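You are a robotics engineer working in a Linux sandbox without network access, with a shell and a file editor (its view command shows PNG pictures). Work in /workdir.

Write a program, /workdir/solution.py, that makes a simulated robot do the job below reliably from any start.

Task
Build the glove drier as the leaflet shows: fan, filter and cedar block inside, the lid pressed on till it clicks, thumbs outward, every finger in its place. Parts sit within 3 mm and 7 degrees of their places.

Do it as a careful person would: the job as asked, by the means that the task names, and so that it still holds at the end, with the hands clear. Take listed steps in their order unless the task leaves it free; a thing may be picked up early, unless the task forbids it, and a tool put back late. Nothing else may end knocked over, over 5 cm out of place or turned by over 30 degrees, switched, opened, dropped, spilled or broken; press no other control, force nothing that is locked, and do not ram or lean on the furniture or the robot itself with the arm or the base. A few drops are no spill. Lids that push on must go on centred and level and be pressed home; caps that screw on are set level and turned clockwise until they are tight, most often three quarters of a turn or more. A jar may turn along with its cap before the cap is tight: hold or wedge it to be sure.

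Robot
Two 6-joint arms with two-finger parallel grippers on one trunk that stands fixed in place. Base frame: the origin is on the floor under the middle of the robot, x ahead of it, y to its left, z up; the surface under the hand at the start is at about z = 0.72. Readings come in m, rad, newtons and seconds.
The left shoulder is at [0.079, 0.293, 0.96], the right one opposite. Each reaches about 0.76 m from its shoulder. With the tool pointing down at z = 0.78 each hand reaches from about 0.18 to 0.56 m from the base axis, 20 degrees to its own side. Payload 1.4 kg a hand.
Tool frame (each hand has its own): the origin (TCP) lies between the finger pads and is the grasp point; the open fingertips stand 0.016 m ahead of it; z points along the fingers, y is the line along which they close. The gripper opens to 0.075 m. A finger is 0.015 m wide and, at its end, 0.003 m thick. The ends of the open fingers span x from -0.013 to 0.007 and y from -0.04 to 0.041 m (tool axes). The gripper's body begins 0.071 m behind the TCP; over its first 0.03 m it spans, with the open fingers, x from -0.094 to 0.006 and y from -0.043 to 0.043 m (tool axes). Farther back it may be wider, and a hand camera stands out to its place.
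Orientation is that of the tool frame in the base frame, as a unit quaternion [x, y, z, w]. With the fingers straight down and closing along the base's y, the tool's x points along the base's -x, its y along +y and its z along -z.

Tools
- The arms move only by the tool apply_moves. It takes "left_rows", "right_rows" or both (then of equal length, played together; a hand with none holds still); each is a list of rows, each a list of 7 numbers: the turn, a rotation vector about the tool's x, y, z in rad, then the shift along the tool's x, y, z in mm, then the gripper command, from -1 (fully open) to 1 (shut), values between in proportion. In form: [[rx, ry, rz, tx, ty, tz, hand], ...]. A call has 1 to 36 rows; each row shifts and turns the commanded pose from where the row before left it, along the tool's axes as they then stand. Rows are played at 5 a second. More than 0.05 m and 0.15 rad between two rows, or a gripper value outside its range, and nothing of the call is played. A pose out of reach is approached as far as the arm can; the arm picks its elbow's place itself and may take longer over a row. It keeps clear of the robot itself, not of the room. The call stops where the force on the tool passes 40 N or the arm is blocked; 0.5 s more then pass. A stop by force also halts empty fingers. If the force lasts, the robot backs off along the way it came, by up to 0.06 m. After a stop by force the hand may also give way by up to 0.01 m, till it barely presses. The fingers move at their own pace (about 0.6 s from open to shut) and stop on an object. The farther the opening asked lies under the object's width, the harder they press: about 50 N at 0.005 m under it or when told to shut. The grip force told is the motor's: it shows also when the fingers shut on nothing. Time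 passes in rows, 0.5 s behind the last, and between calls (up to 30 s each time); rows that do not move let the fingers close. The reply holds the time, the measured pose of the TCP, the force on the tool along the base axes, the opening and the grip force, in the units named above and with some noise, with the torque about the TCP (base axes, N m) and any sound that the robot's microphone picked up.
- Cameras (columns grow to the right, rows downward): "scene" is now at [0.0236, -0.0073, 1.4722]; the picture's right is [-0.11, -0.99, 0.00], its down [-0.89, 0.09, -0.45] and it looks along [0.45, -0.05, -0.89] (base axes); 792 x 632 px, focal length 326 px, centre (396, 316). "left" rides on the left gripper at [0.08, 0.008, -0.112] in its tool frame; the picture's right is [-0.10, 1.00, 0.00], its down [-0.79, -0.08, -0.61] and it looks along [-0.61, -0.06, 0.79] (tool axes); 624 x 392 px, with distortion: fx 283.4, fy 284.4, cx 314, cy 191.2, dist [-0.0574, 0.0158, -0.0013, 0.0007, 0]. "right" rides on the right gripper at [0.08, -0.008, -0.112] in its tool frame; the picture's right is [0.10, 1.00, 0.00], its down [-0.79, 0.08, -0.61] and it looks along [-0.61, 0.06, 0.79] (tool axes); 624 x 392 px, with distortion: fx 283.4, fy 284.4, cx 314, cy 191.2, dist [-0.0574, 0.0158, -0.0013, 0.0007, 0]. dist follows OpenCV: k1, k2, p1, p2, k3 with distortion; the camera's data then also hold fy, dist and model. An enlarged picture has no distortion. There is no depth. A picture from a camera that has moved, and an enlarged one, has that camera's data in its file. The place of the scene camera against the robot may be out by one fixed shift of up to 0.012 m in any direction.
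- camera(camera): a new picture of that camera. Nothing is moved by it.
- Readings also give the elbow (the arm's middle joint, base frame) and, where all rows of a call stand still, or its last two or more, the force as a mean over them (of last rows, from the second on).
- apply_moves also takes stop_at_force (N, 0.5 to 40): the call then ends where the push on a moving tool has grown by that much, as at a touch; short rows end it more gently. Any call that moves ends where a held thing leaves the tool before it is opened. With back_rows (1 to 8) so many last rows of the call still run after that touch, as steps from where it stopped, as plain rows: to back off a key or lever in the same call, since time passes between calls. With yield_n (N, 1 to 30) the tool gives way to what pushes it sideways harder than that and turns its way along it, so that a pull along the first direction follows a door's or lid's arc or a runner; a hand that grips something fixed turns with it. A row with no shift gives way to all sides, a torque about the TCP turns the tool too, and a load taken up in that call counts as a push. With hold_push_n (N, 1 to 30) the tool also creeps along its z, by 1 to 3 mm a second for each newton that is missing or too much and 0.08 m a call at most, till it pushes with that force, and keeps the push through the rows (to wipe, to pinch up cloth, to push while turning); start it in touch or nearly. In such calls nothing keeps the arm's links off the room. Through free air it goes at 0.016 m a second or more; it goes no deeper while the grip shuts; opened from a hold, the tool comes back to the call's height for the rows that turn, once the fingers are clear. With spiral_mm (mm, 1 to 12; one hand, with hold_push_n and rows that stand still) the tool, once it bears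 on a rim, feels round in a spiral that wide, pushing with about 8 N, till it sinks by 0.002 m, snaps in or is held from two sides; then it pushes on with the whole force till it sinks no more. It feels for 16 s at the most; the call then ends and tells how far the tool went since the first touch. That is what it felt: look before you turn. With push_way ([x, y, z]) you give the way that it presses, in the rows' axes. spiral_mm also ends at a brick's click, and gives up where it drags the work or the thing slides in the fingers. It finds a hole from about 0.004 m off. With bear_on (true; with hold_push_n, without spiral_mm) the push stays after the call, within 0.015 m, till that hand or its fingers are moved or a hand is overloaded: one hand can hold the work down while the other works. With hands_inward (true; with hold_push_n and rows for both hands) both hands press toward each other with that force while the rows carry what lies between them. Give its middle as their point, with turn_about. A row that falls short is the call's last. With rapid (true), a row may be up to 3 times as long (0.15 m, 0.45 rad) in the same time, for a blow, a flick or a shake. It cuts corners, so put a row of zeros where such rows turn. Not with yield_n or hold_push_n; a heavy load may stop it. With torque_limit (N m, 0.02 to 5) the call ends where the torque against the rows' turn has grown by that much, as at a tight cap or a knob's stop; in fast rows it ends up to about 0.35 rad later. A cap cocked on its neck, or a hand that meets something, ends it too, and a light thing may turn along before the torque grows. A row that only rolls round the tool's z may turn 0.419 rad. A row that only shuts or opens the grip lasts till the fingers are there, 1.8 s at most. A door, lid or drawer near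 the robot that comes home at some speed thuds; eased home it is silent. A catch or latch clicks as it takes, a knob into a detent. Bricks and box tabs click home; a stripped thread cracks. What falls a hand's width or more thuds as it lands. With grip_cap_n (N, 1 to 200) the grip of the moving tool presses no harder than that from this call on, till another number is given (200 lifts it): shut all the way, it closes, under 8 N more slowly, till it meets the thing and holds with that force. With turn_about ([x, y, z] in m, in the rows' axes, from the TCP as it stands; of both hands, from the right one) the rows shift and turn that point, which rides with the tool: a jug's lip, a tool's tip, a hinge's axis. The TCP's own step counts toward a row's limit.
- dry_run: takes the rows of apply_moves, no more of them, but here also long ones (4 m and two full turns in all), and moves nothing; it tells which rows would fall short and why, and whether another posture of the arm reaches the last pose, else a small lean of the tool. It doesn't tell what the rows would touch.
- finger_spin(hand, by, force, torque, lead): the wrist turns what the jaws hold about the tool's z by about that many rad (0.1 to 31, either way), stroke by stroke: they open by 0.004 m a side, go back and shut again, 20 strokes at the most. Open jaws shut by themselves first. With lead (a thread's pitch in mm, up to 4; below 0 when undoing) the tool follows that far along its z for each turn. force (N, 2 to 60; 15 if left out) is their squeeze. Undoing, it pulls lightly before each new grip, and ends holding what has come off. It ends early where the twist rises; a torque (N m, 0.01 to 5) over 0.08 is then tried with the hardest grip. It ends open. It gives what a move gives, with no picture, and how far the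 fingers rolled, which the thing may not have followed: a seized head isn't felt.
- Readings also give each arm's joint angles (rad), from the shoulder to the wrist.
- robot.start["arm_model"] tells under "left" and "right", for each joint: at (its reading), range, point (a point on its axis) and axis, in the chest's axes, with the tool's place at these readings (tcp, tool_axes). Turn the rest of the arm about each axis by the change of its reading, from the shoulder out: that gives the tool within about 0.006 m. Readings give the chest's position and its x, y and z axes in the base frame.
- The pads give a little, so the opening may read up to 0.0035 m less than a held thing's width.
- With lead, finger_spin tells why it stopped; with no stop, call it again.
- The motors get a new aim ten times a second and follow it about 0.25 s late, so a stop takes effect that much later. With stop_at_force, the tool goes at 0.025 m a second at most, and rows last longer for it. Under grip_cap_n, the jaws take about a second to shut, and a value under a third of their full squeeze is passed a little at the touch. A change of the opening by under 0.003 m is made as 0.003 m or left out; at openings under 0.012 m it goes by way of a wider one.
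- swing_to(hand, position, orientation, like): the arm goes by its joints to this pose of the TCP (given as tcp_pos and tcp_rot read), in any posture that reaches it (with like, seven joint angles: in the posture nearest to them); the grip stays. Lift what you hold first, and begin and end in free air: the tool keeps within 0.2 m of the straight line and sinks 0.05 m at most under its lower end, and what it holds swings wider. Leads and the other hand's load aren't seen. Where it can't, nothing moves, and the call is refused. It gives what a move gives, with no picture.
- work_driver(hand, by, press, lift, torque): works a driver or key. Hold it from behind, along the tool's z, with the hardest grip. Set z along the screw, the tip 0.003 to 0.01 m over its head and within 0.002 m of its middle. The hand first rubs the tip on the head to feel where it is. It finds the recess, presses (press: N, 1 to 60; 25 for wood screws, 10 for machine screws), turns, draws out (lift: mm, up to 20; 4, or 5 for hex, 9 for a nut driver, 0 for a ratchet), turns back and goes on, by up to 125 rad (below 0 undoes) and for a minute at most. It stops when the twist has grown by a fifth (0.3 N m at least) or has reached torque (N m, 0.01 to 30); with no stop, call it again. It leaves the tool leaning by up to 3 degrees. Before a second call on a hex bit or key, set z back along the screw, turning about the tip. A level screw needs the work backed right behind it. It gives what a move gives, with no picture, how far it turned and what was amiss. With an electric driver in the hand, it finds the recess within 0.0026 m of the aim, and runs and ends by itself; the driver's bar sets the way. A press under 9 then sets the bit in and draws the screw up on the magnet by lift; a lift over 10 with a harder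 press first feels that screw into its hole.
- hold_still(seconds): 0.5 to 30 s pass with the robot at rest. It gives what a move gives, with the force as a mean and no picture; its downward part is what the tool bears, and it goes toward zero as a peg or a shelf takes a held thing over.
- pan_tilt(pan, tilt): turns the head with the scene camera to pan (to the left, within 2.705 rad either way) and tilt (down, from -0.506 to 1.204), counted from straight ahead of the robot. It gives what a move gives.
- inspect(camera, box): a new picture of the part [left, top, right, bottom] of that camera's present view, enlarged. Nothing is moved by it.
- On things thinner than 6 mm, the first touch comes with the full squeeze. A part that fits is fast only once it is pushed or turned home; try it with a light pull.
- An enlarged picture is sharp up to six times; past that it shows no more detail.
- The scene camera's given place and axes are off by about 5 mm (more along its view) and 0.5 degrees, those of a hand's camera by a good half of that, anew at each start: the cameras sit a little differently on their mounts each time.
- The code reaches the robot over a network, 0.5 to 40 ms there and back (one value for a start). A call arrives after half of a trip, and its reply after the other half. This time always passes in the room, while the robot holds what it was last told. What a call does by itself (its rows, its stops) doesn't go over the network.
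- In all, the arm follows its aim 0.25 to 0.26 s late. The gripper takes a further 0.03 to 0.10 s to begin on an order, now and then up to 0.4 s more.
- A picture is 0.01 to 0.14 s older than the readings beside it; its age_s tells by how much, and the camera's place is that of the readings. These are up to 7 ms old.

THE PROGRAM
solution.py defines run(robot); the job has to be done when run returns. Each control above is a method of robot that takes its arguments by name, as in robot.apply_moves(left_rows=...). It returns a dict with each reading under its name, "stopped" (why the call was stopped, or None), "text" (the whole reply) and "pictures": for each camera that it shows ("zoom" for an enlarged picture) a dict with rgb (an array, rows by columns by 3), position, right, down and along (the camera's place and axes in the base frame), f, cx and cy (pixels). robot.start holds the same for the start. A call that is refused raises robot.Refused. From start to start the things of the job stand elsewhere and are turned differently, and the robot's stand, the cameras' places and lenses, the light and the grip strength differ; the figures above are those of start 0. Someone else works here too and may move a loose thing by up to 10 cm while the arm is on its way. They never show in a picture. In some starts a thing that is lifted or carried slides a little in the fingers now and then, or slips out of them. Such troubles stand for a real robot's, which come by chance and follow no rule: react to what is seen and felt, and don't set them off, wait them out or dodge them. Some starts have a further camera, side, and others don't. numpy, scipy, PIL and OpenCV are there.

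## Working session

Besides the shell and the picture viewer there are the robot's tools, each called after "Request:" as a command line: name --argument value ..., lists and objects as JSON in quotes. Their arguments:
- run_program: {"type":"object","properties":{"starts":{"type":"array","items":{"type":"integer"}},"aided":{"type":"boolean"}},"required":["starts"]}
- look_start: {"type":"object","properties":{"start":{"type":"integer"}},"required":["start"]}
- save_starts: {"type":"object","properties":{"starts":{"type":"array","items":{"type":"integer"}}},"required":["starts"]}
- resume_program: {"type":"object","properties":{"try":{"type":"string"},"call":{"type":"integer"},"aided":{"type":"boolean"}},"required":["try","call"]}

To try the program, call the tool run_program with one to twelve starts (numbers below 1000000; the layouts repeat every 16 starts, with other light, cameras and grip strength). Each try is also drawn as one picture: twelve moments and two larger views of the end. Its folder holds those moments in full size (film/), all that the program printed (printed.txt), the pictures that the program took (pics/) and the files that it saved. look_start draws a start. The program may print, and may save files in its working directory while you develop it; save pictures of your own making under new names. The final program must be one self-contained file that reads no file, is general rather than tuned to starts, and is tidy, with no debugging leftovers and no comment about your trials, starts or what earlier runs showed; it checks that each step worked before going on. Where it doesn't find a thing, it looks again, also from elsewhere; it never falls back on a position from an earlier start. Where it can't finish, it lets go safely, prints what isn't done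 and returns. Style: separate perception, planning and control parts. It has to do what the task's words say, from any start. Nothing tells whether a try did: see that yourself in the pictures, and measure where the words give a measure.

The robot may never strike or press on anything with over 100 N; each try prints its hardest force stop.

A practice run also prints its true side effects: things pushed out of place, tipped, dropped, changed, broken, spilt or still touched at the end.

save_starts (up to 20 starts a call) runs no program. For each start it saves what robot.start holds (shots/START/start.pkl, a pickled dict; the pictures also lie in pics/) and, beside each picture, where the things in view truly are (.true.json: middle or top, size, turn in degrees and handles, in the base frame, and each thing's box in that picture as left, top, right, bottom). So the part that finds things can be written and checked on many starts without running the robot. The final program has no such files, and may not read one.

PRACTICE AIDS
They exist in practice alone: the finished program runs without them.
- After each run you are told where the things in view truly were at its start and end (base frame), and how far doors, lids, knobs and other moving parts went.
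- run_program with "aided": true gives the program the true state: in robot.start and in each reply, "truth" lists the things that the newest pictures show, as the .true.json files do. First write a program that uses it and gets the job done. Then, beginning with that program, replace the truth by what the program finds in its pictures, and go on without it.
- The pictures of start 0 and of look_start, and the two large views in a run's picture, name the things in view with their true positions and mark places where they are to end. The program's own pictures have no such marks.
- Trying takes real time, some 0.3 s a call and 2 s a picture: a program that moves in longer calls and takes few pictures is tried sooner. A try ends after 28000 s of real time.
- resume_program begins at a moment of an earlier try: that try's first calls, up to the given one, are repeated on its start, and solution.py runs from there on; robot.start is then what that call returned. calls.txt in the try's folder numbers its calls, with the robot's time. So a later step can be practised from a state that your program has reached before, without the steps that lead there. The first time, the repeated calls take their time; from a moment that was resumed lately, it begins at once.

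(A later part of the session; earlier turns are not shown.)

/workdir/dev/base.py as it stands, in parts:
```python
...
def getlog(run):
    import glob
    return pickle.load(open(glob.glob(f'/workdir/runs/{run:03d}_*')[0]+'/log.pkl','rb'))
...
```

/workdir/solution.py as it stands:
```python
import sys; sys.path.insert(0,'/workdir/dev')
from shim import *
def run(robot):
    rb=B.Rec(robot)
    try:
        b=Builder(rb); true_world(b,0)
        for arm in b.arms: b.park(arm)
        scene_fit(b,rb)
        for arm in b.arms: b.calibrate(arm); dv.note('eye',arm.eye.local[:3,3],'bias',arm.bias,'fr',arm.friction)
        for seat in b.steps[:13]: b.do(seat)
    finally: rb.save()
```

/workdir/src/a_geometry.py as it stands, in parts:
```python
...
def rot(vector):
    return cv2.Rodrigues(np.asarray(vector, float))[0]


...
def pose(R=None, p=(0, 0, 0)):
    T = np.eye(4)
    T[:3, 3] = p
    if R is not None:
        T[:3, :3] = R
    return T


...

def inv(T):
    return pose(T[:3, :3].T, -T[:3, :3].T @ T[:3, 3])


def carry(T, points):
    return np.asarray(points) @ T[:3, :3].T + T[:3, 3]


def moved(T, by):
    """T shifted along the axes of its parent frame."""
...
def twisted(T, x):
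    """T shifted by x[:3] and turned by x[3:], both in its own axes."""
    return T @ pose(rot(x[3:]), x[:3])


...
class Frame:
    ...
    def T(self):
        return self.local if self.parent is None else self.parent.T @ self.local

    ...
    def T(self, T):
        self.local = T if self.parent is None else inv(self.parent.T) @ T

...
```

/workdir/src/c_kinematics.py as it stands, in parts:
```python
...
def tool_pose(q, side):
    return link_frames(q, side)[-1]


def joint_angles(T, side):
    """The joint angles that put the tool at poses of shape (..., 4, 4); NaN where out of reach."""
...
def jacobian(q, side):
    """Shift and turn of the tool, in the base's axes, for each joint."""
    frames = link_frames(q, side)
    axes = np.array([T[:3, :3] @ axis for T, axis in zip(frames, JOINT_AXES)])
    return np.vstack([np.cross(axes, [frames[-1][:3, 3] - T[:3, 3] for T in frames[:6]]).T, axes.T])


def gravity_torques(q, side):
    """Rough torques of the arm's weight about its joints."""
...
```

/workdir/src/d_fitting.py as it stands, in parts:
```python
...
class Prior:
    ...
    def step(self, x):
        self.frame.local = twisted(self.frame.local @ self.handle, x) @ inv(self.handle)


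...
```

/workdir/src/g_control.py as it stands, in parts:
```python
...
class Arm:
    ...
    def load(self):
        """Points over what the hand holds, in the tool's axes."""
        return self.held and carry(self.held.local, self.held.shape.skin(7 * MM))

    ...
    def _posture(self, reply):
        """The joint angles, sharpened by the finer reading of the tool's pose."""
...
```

View /tmp/a.png

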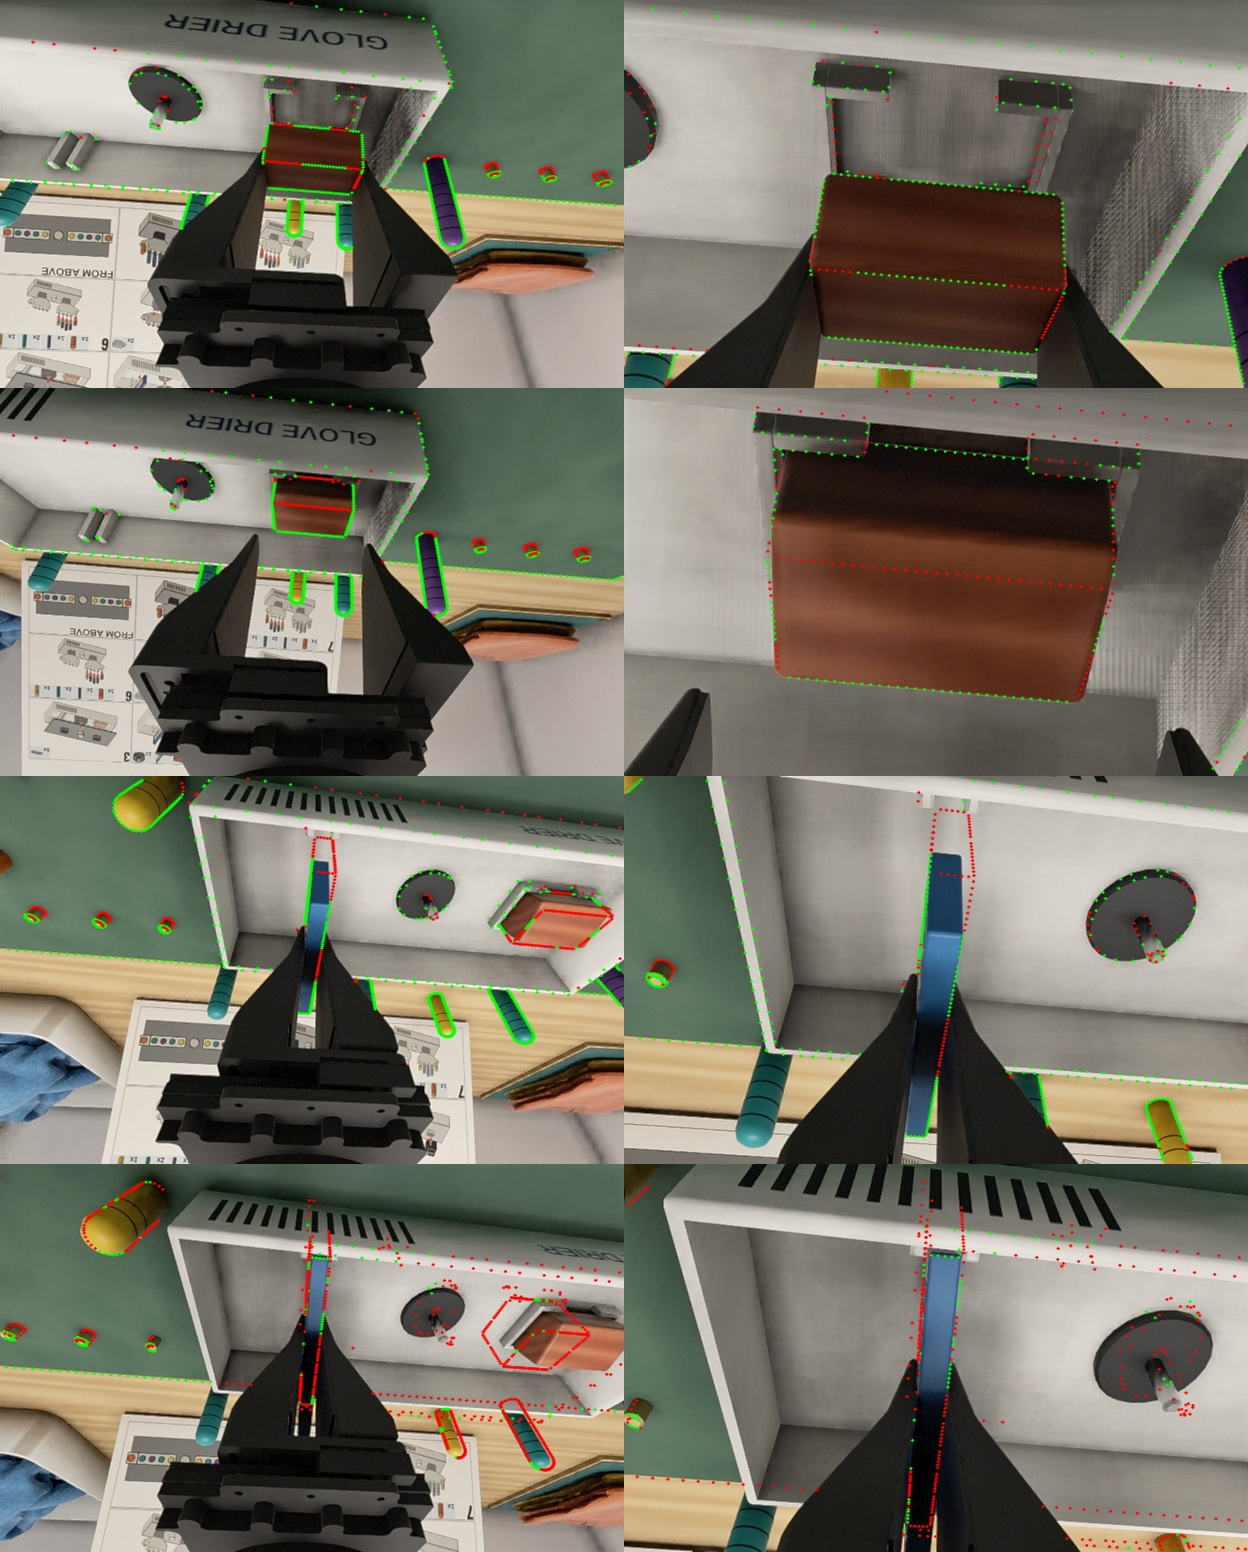

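```bash
cd /workdir && python3 - <<'EOF'
p='/workdir/src/a_geometry.py'; s=open(p).read()
s=s.replace('''def inv(T):
    return pose(T[:3, :3].T, -T[:3, :3].T @ T[:3, 3])
''','''def inv(T):
    return pose(T[:3, :3].T, -T[:3, :3].T @ T[:3, 3])


def rigid(T):
    """T with the rounding errors taken out of its rotation."""
    R = T[:3, :3]
    return pose(1.5 * R - .5 * R @ R.T @ R, T[:3, 3])
''')
s=s.replace("self.local = T if self.parent is None else inv(self.parent.T) @ T","self.local = rigid(T if self.parent is None else inv(self.parent.T) @ T)")
open(p,'w').write(s)
p='/workdir/src/d_fitting.py'; s=open(p).read()
s=s.replace("self.frame.local = twisted(self.frame.local @ self.handle, x) @ inv(self.handle)","self.frame.local = rigid(twisted(self.frame.local @ self.handle, x) @ inv(self.handle))")
open(p,'w').write(s)
EOF
cd dev && cat > jl.py <<'EOF'
from dv import *
def joints(run,h):
    L=B.getlog(run); s=SIDES[h]
    class R: start=dict(L[0][2],pictures={h:L[0][2]['pictures'][h]})
    a=Arm(R,h); C=tool_pose(a.q,s); out=[]
    for i,(n,k,r) in enumerate(L):
        if n=='apply_moves' and h+'_rows' in k and 'clock' in r:
            for row in k[h+'_rows']: C=C@pose(rot(row[:3]),np.array(row[3:6])/1000)
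            out.append((i,r['clock'],len(k[h+'_rows']),joint_angles(C,s),a._posture(r),r))
    return out
if __name__=='__main__':
    O=joints(int(sys.argv[1]),sys.argv[2]); t0,t1=float(sys.argv[3]),float(sys.argv[4])
    for (i,t,n,c,q,r),p in zip(O[1:],O):
        if t0<=t<=t1: print(f'{t:.1f} {n:2d} dc',*(f'{v:4d}' for v in ((c-p[3])*1000).round().astype(int)),'| dq',*(f'{v:4d}' for v in ((q-p[4])*1000).round().astype(int)),'| c-q',*(f'{v:4d}' for v in ((c-q)*1000).round().astype(int)))
EOF
python3 jl.py 10 right 76 103;  python3 jl.py 10 right 131 141; python3 -c "
import json
for t in json.load(open('/workdir/shots/0/pics/000_scene.true.json'))['things'][:4]: print(t)"
```

```text
77.9 28 dc 1353 1137 -1922  768  -58 -115 | dq 1345 1103 -1942  785  -56 -124 | c-q    2   17    8  -14   -7    7
80.0  6 dc   19  -86  165 -148   77    9 | dq   16  -35  150 -134   59    9 | c-q    5  -33   23  -28   11    8
80.9  2 dc    2   -5    1    4  -21   -4 | dq    1   -2    4   -4   -2    0 | c-q    5  -36   20  -20   -8    4
81.9  2 dc    1   -6    0   18   -1   -5 | dq    0   -2    3   -1   -1   -1 | c-q    6  -40   17   -1   -9    1
82.8  2 dc    1   -7    0    2   -1    1 | dq    0   -1    2    1    0   -1 | c-q    7  -45   16    0  -10    2
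83.8  2 dc    1   -6   -2  -24   -1    3 | dq    3  -13    3  -12   -2    2 | c-q    5  -38   10  -12   -9    3
84.7  2 dc  -14   41    6   21    4  -14 | dq   -5    1   24   -2    0   -2 | c-q   -3    2   -8   11   -5   -9
86.0  2 dc   -4  -33  -10  -46   22   -5 | dq   -4   -1   -4  -29    3   -7 | c-q   -4  -30  -14   -5   15   -7
87.0  2 dc   10   -2    5   32    4   23 | dq    5    0   -7   28    7    7 | c-q    2  -32   -2   -1   12    8
87.9  2 dc    4   16   11  -21  -22   -1 | dq    1    2    0   -6   -2    1 | c-q    5  -18   10  -16   -8    6
88.9  2 dc    1    5    1   22   -2  -17 | dq    0    0    9   -1   -1   -2 | c-q    6  -14    1    7   -8   -9
89.8  2 dc    1  -17  -12  -21   -1   -3 | dq    1   -4  -20   -1    1   -1 | c-q    6  -28   10  -12  -11  -11
91.8  7 dc   -2   44   23  -27    2    0 | dq    0    4   18  -24   -2   -2 | c-q    4   12   14  -15   -7   -9
93.1  2 dc    3  -47    9   25   20   17 | dq    0   -4   15    3    2    2 | c-q    6  -30    8    7   11    6
94.0  2 dc    0   30    4  -24   -2   -4 | dq    0   -1    7   -5    0    1 | c-q    6    1    5  -13    9    1
95.0  2 dc    0   11   -4   -9    0   -2 | dq    0    1    0   -1    0   -1 | c-q    7   11    1  -21    9    0
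96.0  2 dc    0   11    7   13   -4    2 | dq    1    2   -1   -4    0    1 | c-q    5   21    9   -4    5    1
97.0  2 dc    0   16   12   32   -5   -2 | dq    2    2    0    0    3   -1 | c-q    3   35   21   27   -4   -1
98.0  2 dc   -5   22   12   10  -15    1 | dq   -1    5   -7    6    1    1 | c-q   -1   52   40   32  -19    0
98.9  2 dc   -2  -24    0  -19   -3   -1 | dq   -1   -1    0   -1    0   -1 | c-q   -2   29   41   13  -22   -1
99.9  2 dc   -3    8    5    9   -3    1 | dq   -1    0    1    1    0    1 | c-q   -4   37   45   22  -25   -2
101.5  3 dc    2  -47  -52  -29   27    1 | dq   -1   -5    0    0    6   -1 | c-q   -1   -5   -7   -8   -4    0
103.0  2 dc    0    0    0    0    0    0 | dq    0    0    0    0    0    0 | c-q   -1   -5   -7   -7   -4    0
131.2 20 dc  907  192 -439   64 -176 -615 | dq  902  137 -460   82 -156 -611 | c-q    1   26    4  -11   -8  -12
133.4  6 dc    7  -88  131 -145   31  -18 | dq    6  -35  118 -132   14  -18 | c-q    3  -26   17  -24    8  -12
134.8  2 dc    1   45    8  -11   -4   13 | dq    3    2   13  -20    4    2 | c-q    1   17   12  -14    1   -2
135.7  2 dc   -9    3    0   24  -14   11 | dq   -4    1    1    0   -3    3 | c-q   -5   20   11    9  -10    6
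136.7  2 dc   -4    0    0    3   -1  -19 | dq   -2    0    0    0   -1   -2 | c-q   -7   20   11   13  -11  -11
137.6  2 dc   -1    1    0    3   -1   -1 | dq    0    0    0    0    0    0 | c-q   -8   21   11   16  -12  -13
138.6  2 dc    0    1    0    3   -1   -1 | dq    0    0    1    0    0    0 | c-q   -8   22   10   19  -13  -13
140.1  5 dc    0   10    8  -51    1    1 | dq    0    1    0   -2    0   -1 | c-q   -8   32   18  -29  -12  -12
{'name': 'glove drier base', 'centre': [0.47, 0.0, 0.752], 'size': [0.28, 0.11, 0.046], 'yaw': -90.0, 'tilt': 0, 'foot_top_z': [0.729, 0.775], 'box': [321, 258, 436, 313]}
{'name': 'fan wheel', 'centre': [0.417, 0.377, 0.741], 'size': [0.056, 0.056, 0.024], 'yaw': 118.0, 'tilt': 0, 'foot_top_z': [0.729, 0.753], 'box': [213, 308, 241, 332]}
{'name': 'air filter', 'centre': [0.407, -0.45, 0.743], 'size': [0.008, 0.101, 0.03], 'yaw': -176.0, 'tilt': 9, 'foot_top_z': [0.72, 0.765], 'box': [534, 286, 576, 297]}
{'name': 'cedar block', 'centre': [0.262, -0.438, 0.741], 'size': [0.05, 0.03, 0.024], 'yaw': -174.0, 'tilt': 0, 'foot_top_z': [0.729, 0.753], 'box': [558, 332, 582, 357]}
```

```bash
cd /workdir/dev && python3 - <<'EOF'
from jl import *
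O=joints(10,'right')
for i,t,n,c,q,r in O:
    if 76<t<96 or 131<t<137:
        tau=-jacobian(q,-1).T@np.r_[r['right_wrist_force'],r['right_moment']]
        print(f'{t:.1f}',((c-q)*Arm.STIFFNESS).round(2),tau.round(2))
# regress lead on direction and gravity torque
for run,h in ((6,'left'),(6,'right'),(7,'left'),(7,'right'),(10,'left'),(10,'right')):
    O=joints(run,h); s=SIDES[h]; out=[]
    for j in range(6):
        A=[];b=[]
        for (i,t,n,c,q,r),p in zip(O[1:],O):
            d=q[j]-p[4][j]
            if abs(d)>.06 and not np.isnan(c).any() and (run!=10 or n<12):
                g=gravity_torques(q,s)[j]; A.append([np.sign(d),np.sign(d)*abs(g),1,g]); b.append((c-q)[j]*1000)
        if len(A)<6: continue
        A=np.array(A);b=np.array(b); x=np.linalg.solve(A.T@A+np.diag([.01,.3,.01,.3]),A.T@b); print(run,h,j+1,len(b),x.round(1),'res',(b-A@x).std().round(1),'g range',A[:,3].min().round(1),A[:,3].max().round(1))
EOF
```

```text
77.9 [ 0.17  1.36  0.67 -0.15 -0.07  0.08] [ 0.27  0.13 -0.39 -0.61 -0.14  0.14]
80.0 [ 0.36 -2.59  1.92 -0.31  0.12  0.09] [-0.19  1.36  1.89  1.46  0.07 -0.18]
80.9 [ 0.42 -2.8   1.64 -0.22 -0.09  0.05] [-0.01  0.44  1.33  1.31 -0.01 -0.12]
81.9 [ 0.48 -3.1   1.42 -0.01 -0.09  0.01] [ 0.61  0.5   1.44  1.43 -0.16 -0.14]
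82.8 [ 0.55 -3.51  1.28  0.   -0.11  0.03] [ 0.19 -0.81  0.03  0.5   0.   -0.08]
83.8 [ 0.4  -3.    0.85 -0.13 -0.09  0.04] [-0.16  0.65  1.52  1.42  0.04 -0.19]
84.7 [-0.26  0.12 -0.66  0.12 -0.05 -0.1 ] [-0.4   0.02 -0.28 -0.31  0.1  -0.02]
86.0 [-0.28 -2.36 -1.14 -0.06  0.16 -0.08] [-0.27 -0.17  0.49  0.64  0.19 -0.12]
87.0 [ 0.13 -2.53 -0.15 -0.01  0.14  0.09] [-0.24 -0.92 -0.65 -0.24  0.13  0.07]
87.9 [ 0.39 -1.42  0.78 -0.18 -0.09  0.07] [-0.14  0.31  0.62  0.54  0.01 -0.05]
88.9 [ 0.47 -1.07  0.12  0.08 -0.09 -0.1 ] [ 0.1   1.3   1.86  1.43 -0.05 -0.16]
89.8 [ 0.46 -2.16  0.78 -0.14 -0.12 -0.12] [-0.03  0.33  0.28  0.16  0.01 -0.08]
91.8 [ 0.27  0.94  1.18 -0.17 -0.08 -0.1 ] [ 0.45 -0.19  0.12  0.23 -0.13 -0.01]
93.1 [ 0.5  -2.37  0.68  0.07  0.12  0.06] [-0.2   0.74  1.56  1.4   0.13 -0.2 ]
94.0 [ 0.5   0.05  0.37 -0.14  0.1   0.01] [ 0.89 -0.54 -0.74 -0.56 -0.24  0.11]
95.0 [ 0.51  0.87  0.07 -0.23  0.09 -0.  ] [ 0.52 -0.56 -1.31 -1.21 -0.15  0.2 ]
131.2 [ 0.06  2.05  0.29 -0.12 -0.09 -0.13] [ 0.35  0.57  0.62  0.28 -0.13 -0.02]
133.4 [ 0.2  -2.05  1.37 -0.26  0.09 -0.14] [-0.22  0.17  1.08  0.97  0.1  -0.11]
134.8 [ 0.04  1.33  0.96 -0.16  0.01 -0.02] [ 0.    2.88  2.2   0.74 -0.12 -0.02]
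135.7 [-0.42  1.56  0.91  0.1  -0.11  0.07] [-0.32  1.8   0.81 -0.06  0.04  0.05]
136.7 [-0.55  1.58  0.93  0.14 -0.12 -0.13] [ 0.08  1.3   0.78  0.17 -0.04 -0.04]
6 left 1 37 [3.7 0.  1.  0. ] res 4.1 g range 0.0 0.0
6 left 2 29 [ 7.6  1.7  4.7 -1. ] res 4.4 g range 2.8 10.6
6 left 3 35 [ 12.5   0.  -21.1   4.6] res 6.3 g range 4.0 5.1
6 left 4 31 [ 9.6  5.8 -2.3 -3.8] res 4.6 g range -0.3 0.7
6 left 5 38 [10.7  7.  -0.7 -9.5] res 2.7 g range -0.2 0.2
6 left 6 34 [12.4 -0.1  1.1  0.3] res 3.6 g range -0.0 0.0
6 right 1 33 [ 1.9  0.  -1.5  0. ] res 3.6 g range 0.0 0.0
6 right 2 34 [ 5.8  2.  -0.2 -0.1] res 3.6 g range 2.9 10.4
6 right 3 36 [ 24.8  -2.1 -10.2   1.1] res 4.8 g range 4.1 5.2
6 right 4 33 [11.5  5.3 -0.5  4.7] res 4.3 g range -0.4 0.5
6 right 5 30 [13.3  4.8 -0.6 -5.9] res 2.0 g range -0.2 0.2
6 right 6 36 [13.5  0.2 -0.8  0.2] res 3.3 g range -0.0 0.0
7 left 1 23 [  20.8    0.  -135.8    0. ] res 127.3 g range 0.0 0.0
7 left 2 26 [  8.5  -0.4 -73.5  -4.9] res 83.1 g range 1.7 10.6
7 left 3 27 [ -66.2    5.4 -194.5   69.4] res 110.5 g range 3.8 5.7
7 left 4 23 [ 18.8  51.7 -57.1 258. ] res 134.0 g range -0.3 1.1
7 left 5 22 [ 38.6 -41.5 -55.5  63.9] res 51.5 g range -0.4 0.2
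7 left 6 29 [ 9.1 21.2 96.   1.1] res 119.5 g range -0.0 0.0
10 right 2 7 [-0.1  3.4 -0.2 -0.4] res 0.7 g range 4.0 11.8
10 right 4 11 [  9.2  -0.   -3.4 -15.9] res 4.9 g range -0.1 0.7
```

```bash
cd /workdir && ls -la . src dev runs && wc -l src/*.py dev/*.py solution.py
```

```text
.:
total 40
drwxr-xr-x  8 agent agent 4096 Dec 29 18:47 .
drwxr-xr-x 22 root  root  4096 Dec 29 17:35 ..
drwxr-xr-x  3 agent agent 4096 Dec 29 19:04 dev
drwxr-xr-x  2 agent agent 4096 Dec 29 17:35 pics
drwxr-xr-x 13 agent agent 4096 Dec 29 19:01 runs
drwxr-xr-x 18 agent agent 4096 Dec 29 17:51 shots
-rw-r--r--  1 agent agent  394 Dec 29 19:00 solution.py
drwxr-xr-x  2 agent agent 4096 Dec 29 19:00 src
drwxr-xr-x  3 agent agent 4096 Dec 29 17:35 start0

dev:
total 264
drwxr-xr-x 3 agent agent   4096 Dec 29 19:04 .
drwxr-xr-x 8 agent agent   4096 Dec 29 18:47 ..
-rw-r--r-- 1 agent agent   1906 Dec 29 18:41 D.json
drwxr-xr-x 2 agent agent   4096 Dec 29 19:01 __pycache__
-rw-r--r-- 1 agent agent   3376 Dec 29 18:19 ba.py
-rw-r--r-- 1 agent agent   7353 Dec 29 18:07 base.py
-rw-r--r-- 1 agent agent   1670 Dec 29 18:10 dv.py
-rw-r--r-- 1 agent agent    860 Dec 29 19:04 jl.py
-rw-r--r-- 1 agent agent 191631 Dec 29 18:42 kin6.pkl
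-rw-r--r-- 1 agent agent    869 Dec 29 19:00 p1.py
-rw-r--r-- 1 agent agent   3604 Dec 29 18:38 pshapes.py
-rw-r--r-- 1 agent agent   2568 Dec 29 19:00 shim.py
-rw-r--r-- 1 agent agent   1696 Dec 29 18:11 t1.py
-rw-r--r-- 1 agent agent   2281 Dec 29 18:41 t2.py
-rw-r--r-- 1 agent agent   2400 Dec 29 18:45 t3.py
-rw-r--r-- 1 agent agent   1095 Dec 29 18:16 t4.py
-rw-r--r-- 1 agent agent   1257 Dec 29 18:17 t5.py
-rw-r--r-- 1 agent agent   1609 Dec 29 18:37 t6.py
-rw-r--r-- 1 agent agent   2279 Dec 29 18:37 t7.py

runs:
total 52
drwxr-xr-x 13 agent agent 4096 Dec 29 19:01 .
drwxr-xr-x  8 agent agent 4096 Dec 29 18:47 ..
drwxr-xr-x  4 agent agent 4096 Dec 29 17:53 002_start0
drwxr-xr-x  4 agent agent 4096 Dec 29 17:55 003_start0
drwxr-xr-x  4 agent agent 4096 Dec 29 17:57 004_start0
drwxr-xr-x  4 agent agent 4096 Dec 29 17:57 004_start13
drwxr-xr-x  4 agent agent 4096 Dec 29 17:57 004_start3
drwxr-xr-x  4 agent agent 4096 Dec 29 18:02 005_start0
drwxr-xr-x  4 agent agent 4096 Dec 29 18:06 006_start0
drwxr-xr-x  4 agent agent 4096 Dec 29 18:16 007_start16
drwxr-xr-x  4 agent agent 4096 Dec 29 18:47 008_start0
drwxr-xr-x  4 agent agent 4096 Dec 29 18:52 009_start0
drwxr-xr-x  5 agent agent 4096 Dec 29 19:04 010_start0

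src:
total 96
drwxr-xr-x 2 agent agent  4096 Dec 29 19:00 .
drwxr-xr-x 8 agent agent  4096 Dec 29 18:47 ..
-rw-r--r-- 1 agent agent  9883 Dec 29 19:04 a_geometry.py
-rw-r--r-- 1 agent agent 10080 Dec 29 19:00 b_models.py
-rw-r--r-- 1 agent agent  6829 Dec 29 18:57 c_kinematics.py
-rw-r--r-- 1 agent agent 15607 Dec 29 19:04 d_fitting.py
-rw-r--r-- 1 agent agent  4025 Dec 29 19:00 e1_world.py
-rw-r--r-- 1 agent agent 13282 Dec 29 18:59 f_planning.py
-rw-r--r-- 1 agent agent  9015 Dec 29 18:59 g_control.py
-rw-r--r-- 1 agent agent  7750 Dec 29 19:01 h_job.py
   266 src/a_geometry.py
   209 src/b_models.py
   148 src/c_kinematics.py
   291 src/d_fitting.py
    81 src/e1_world.py
   252 src/f_planning.py
   167 src/g_control.py
   164 src/h_job.py
    50 dev/ba.py
   141 dev/base.py
    24 dev/dv.py
    14 dev/jl.py
    12 dev/p1.py
    42 dev/pshapes.py
    37 dev/shim.py
    24 dev/t1.py
    34 dev/t2.py
    28 dev/t3.py
    15 dev/t4.py
    23 dev/t5.py
    24 dev/t6.py
    34 dev/t7.py
    11 solution.py
  2091 total
```

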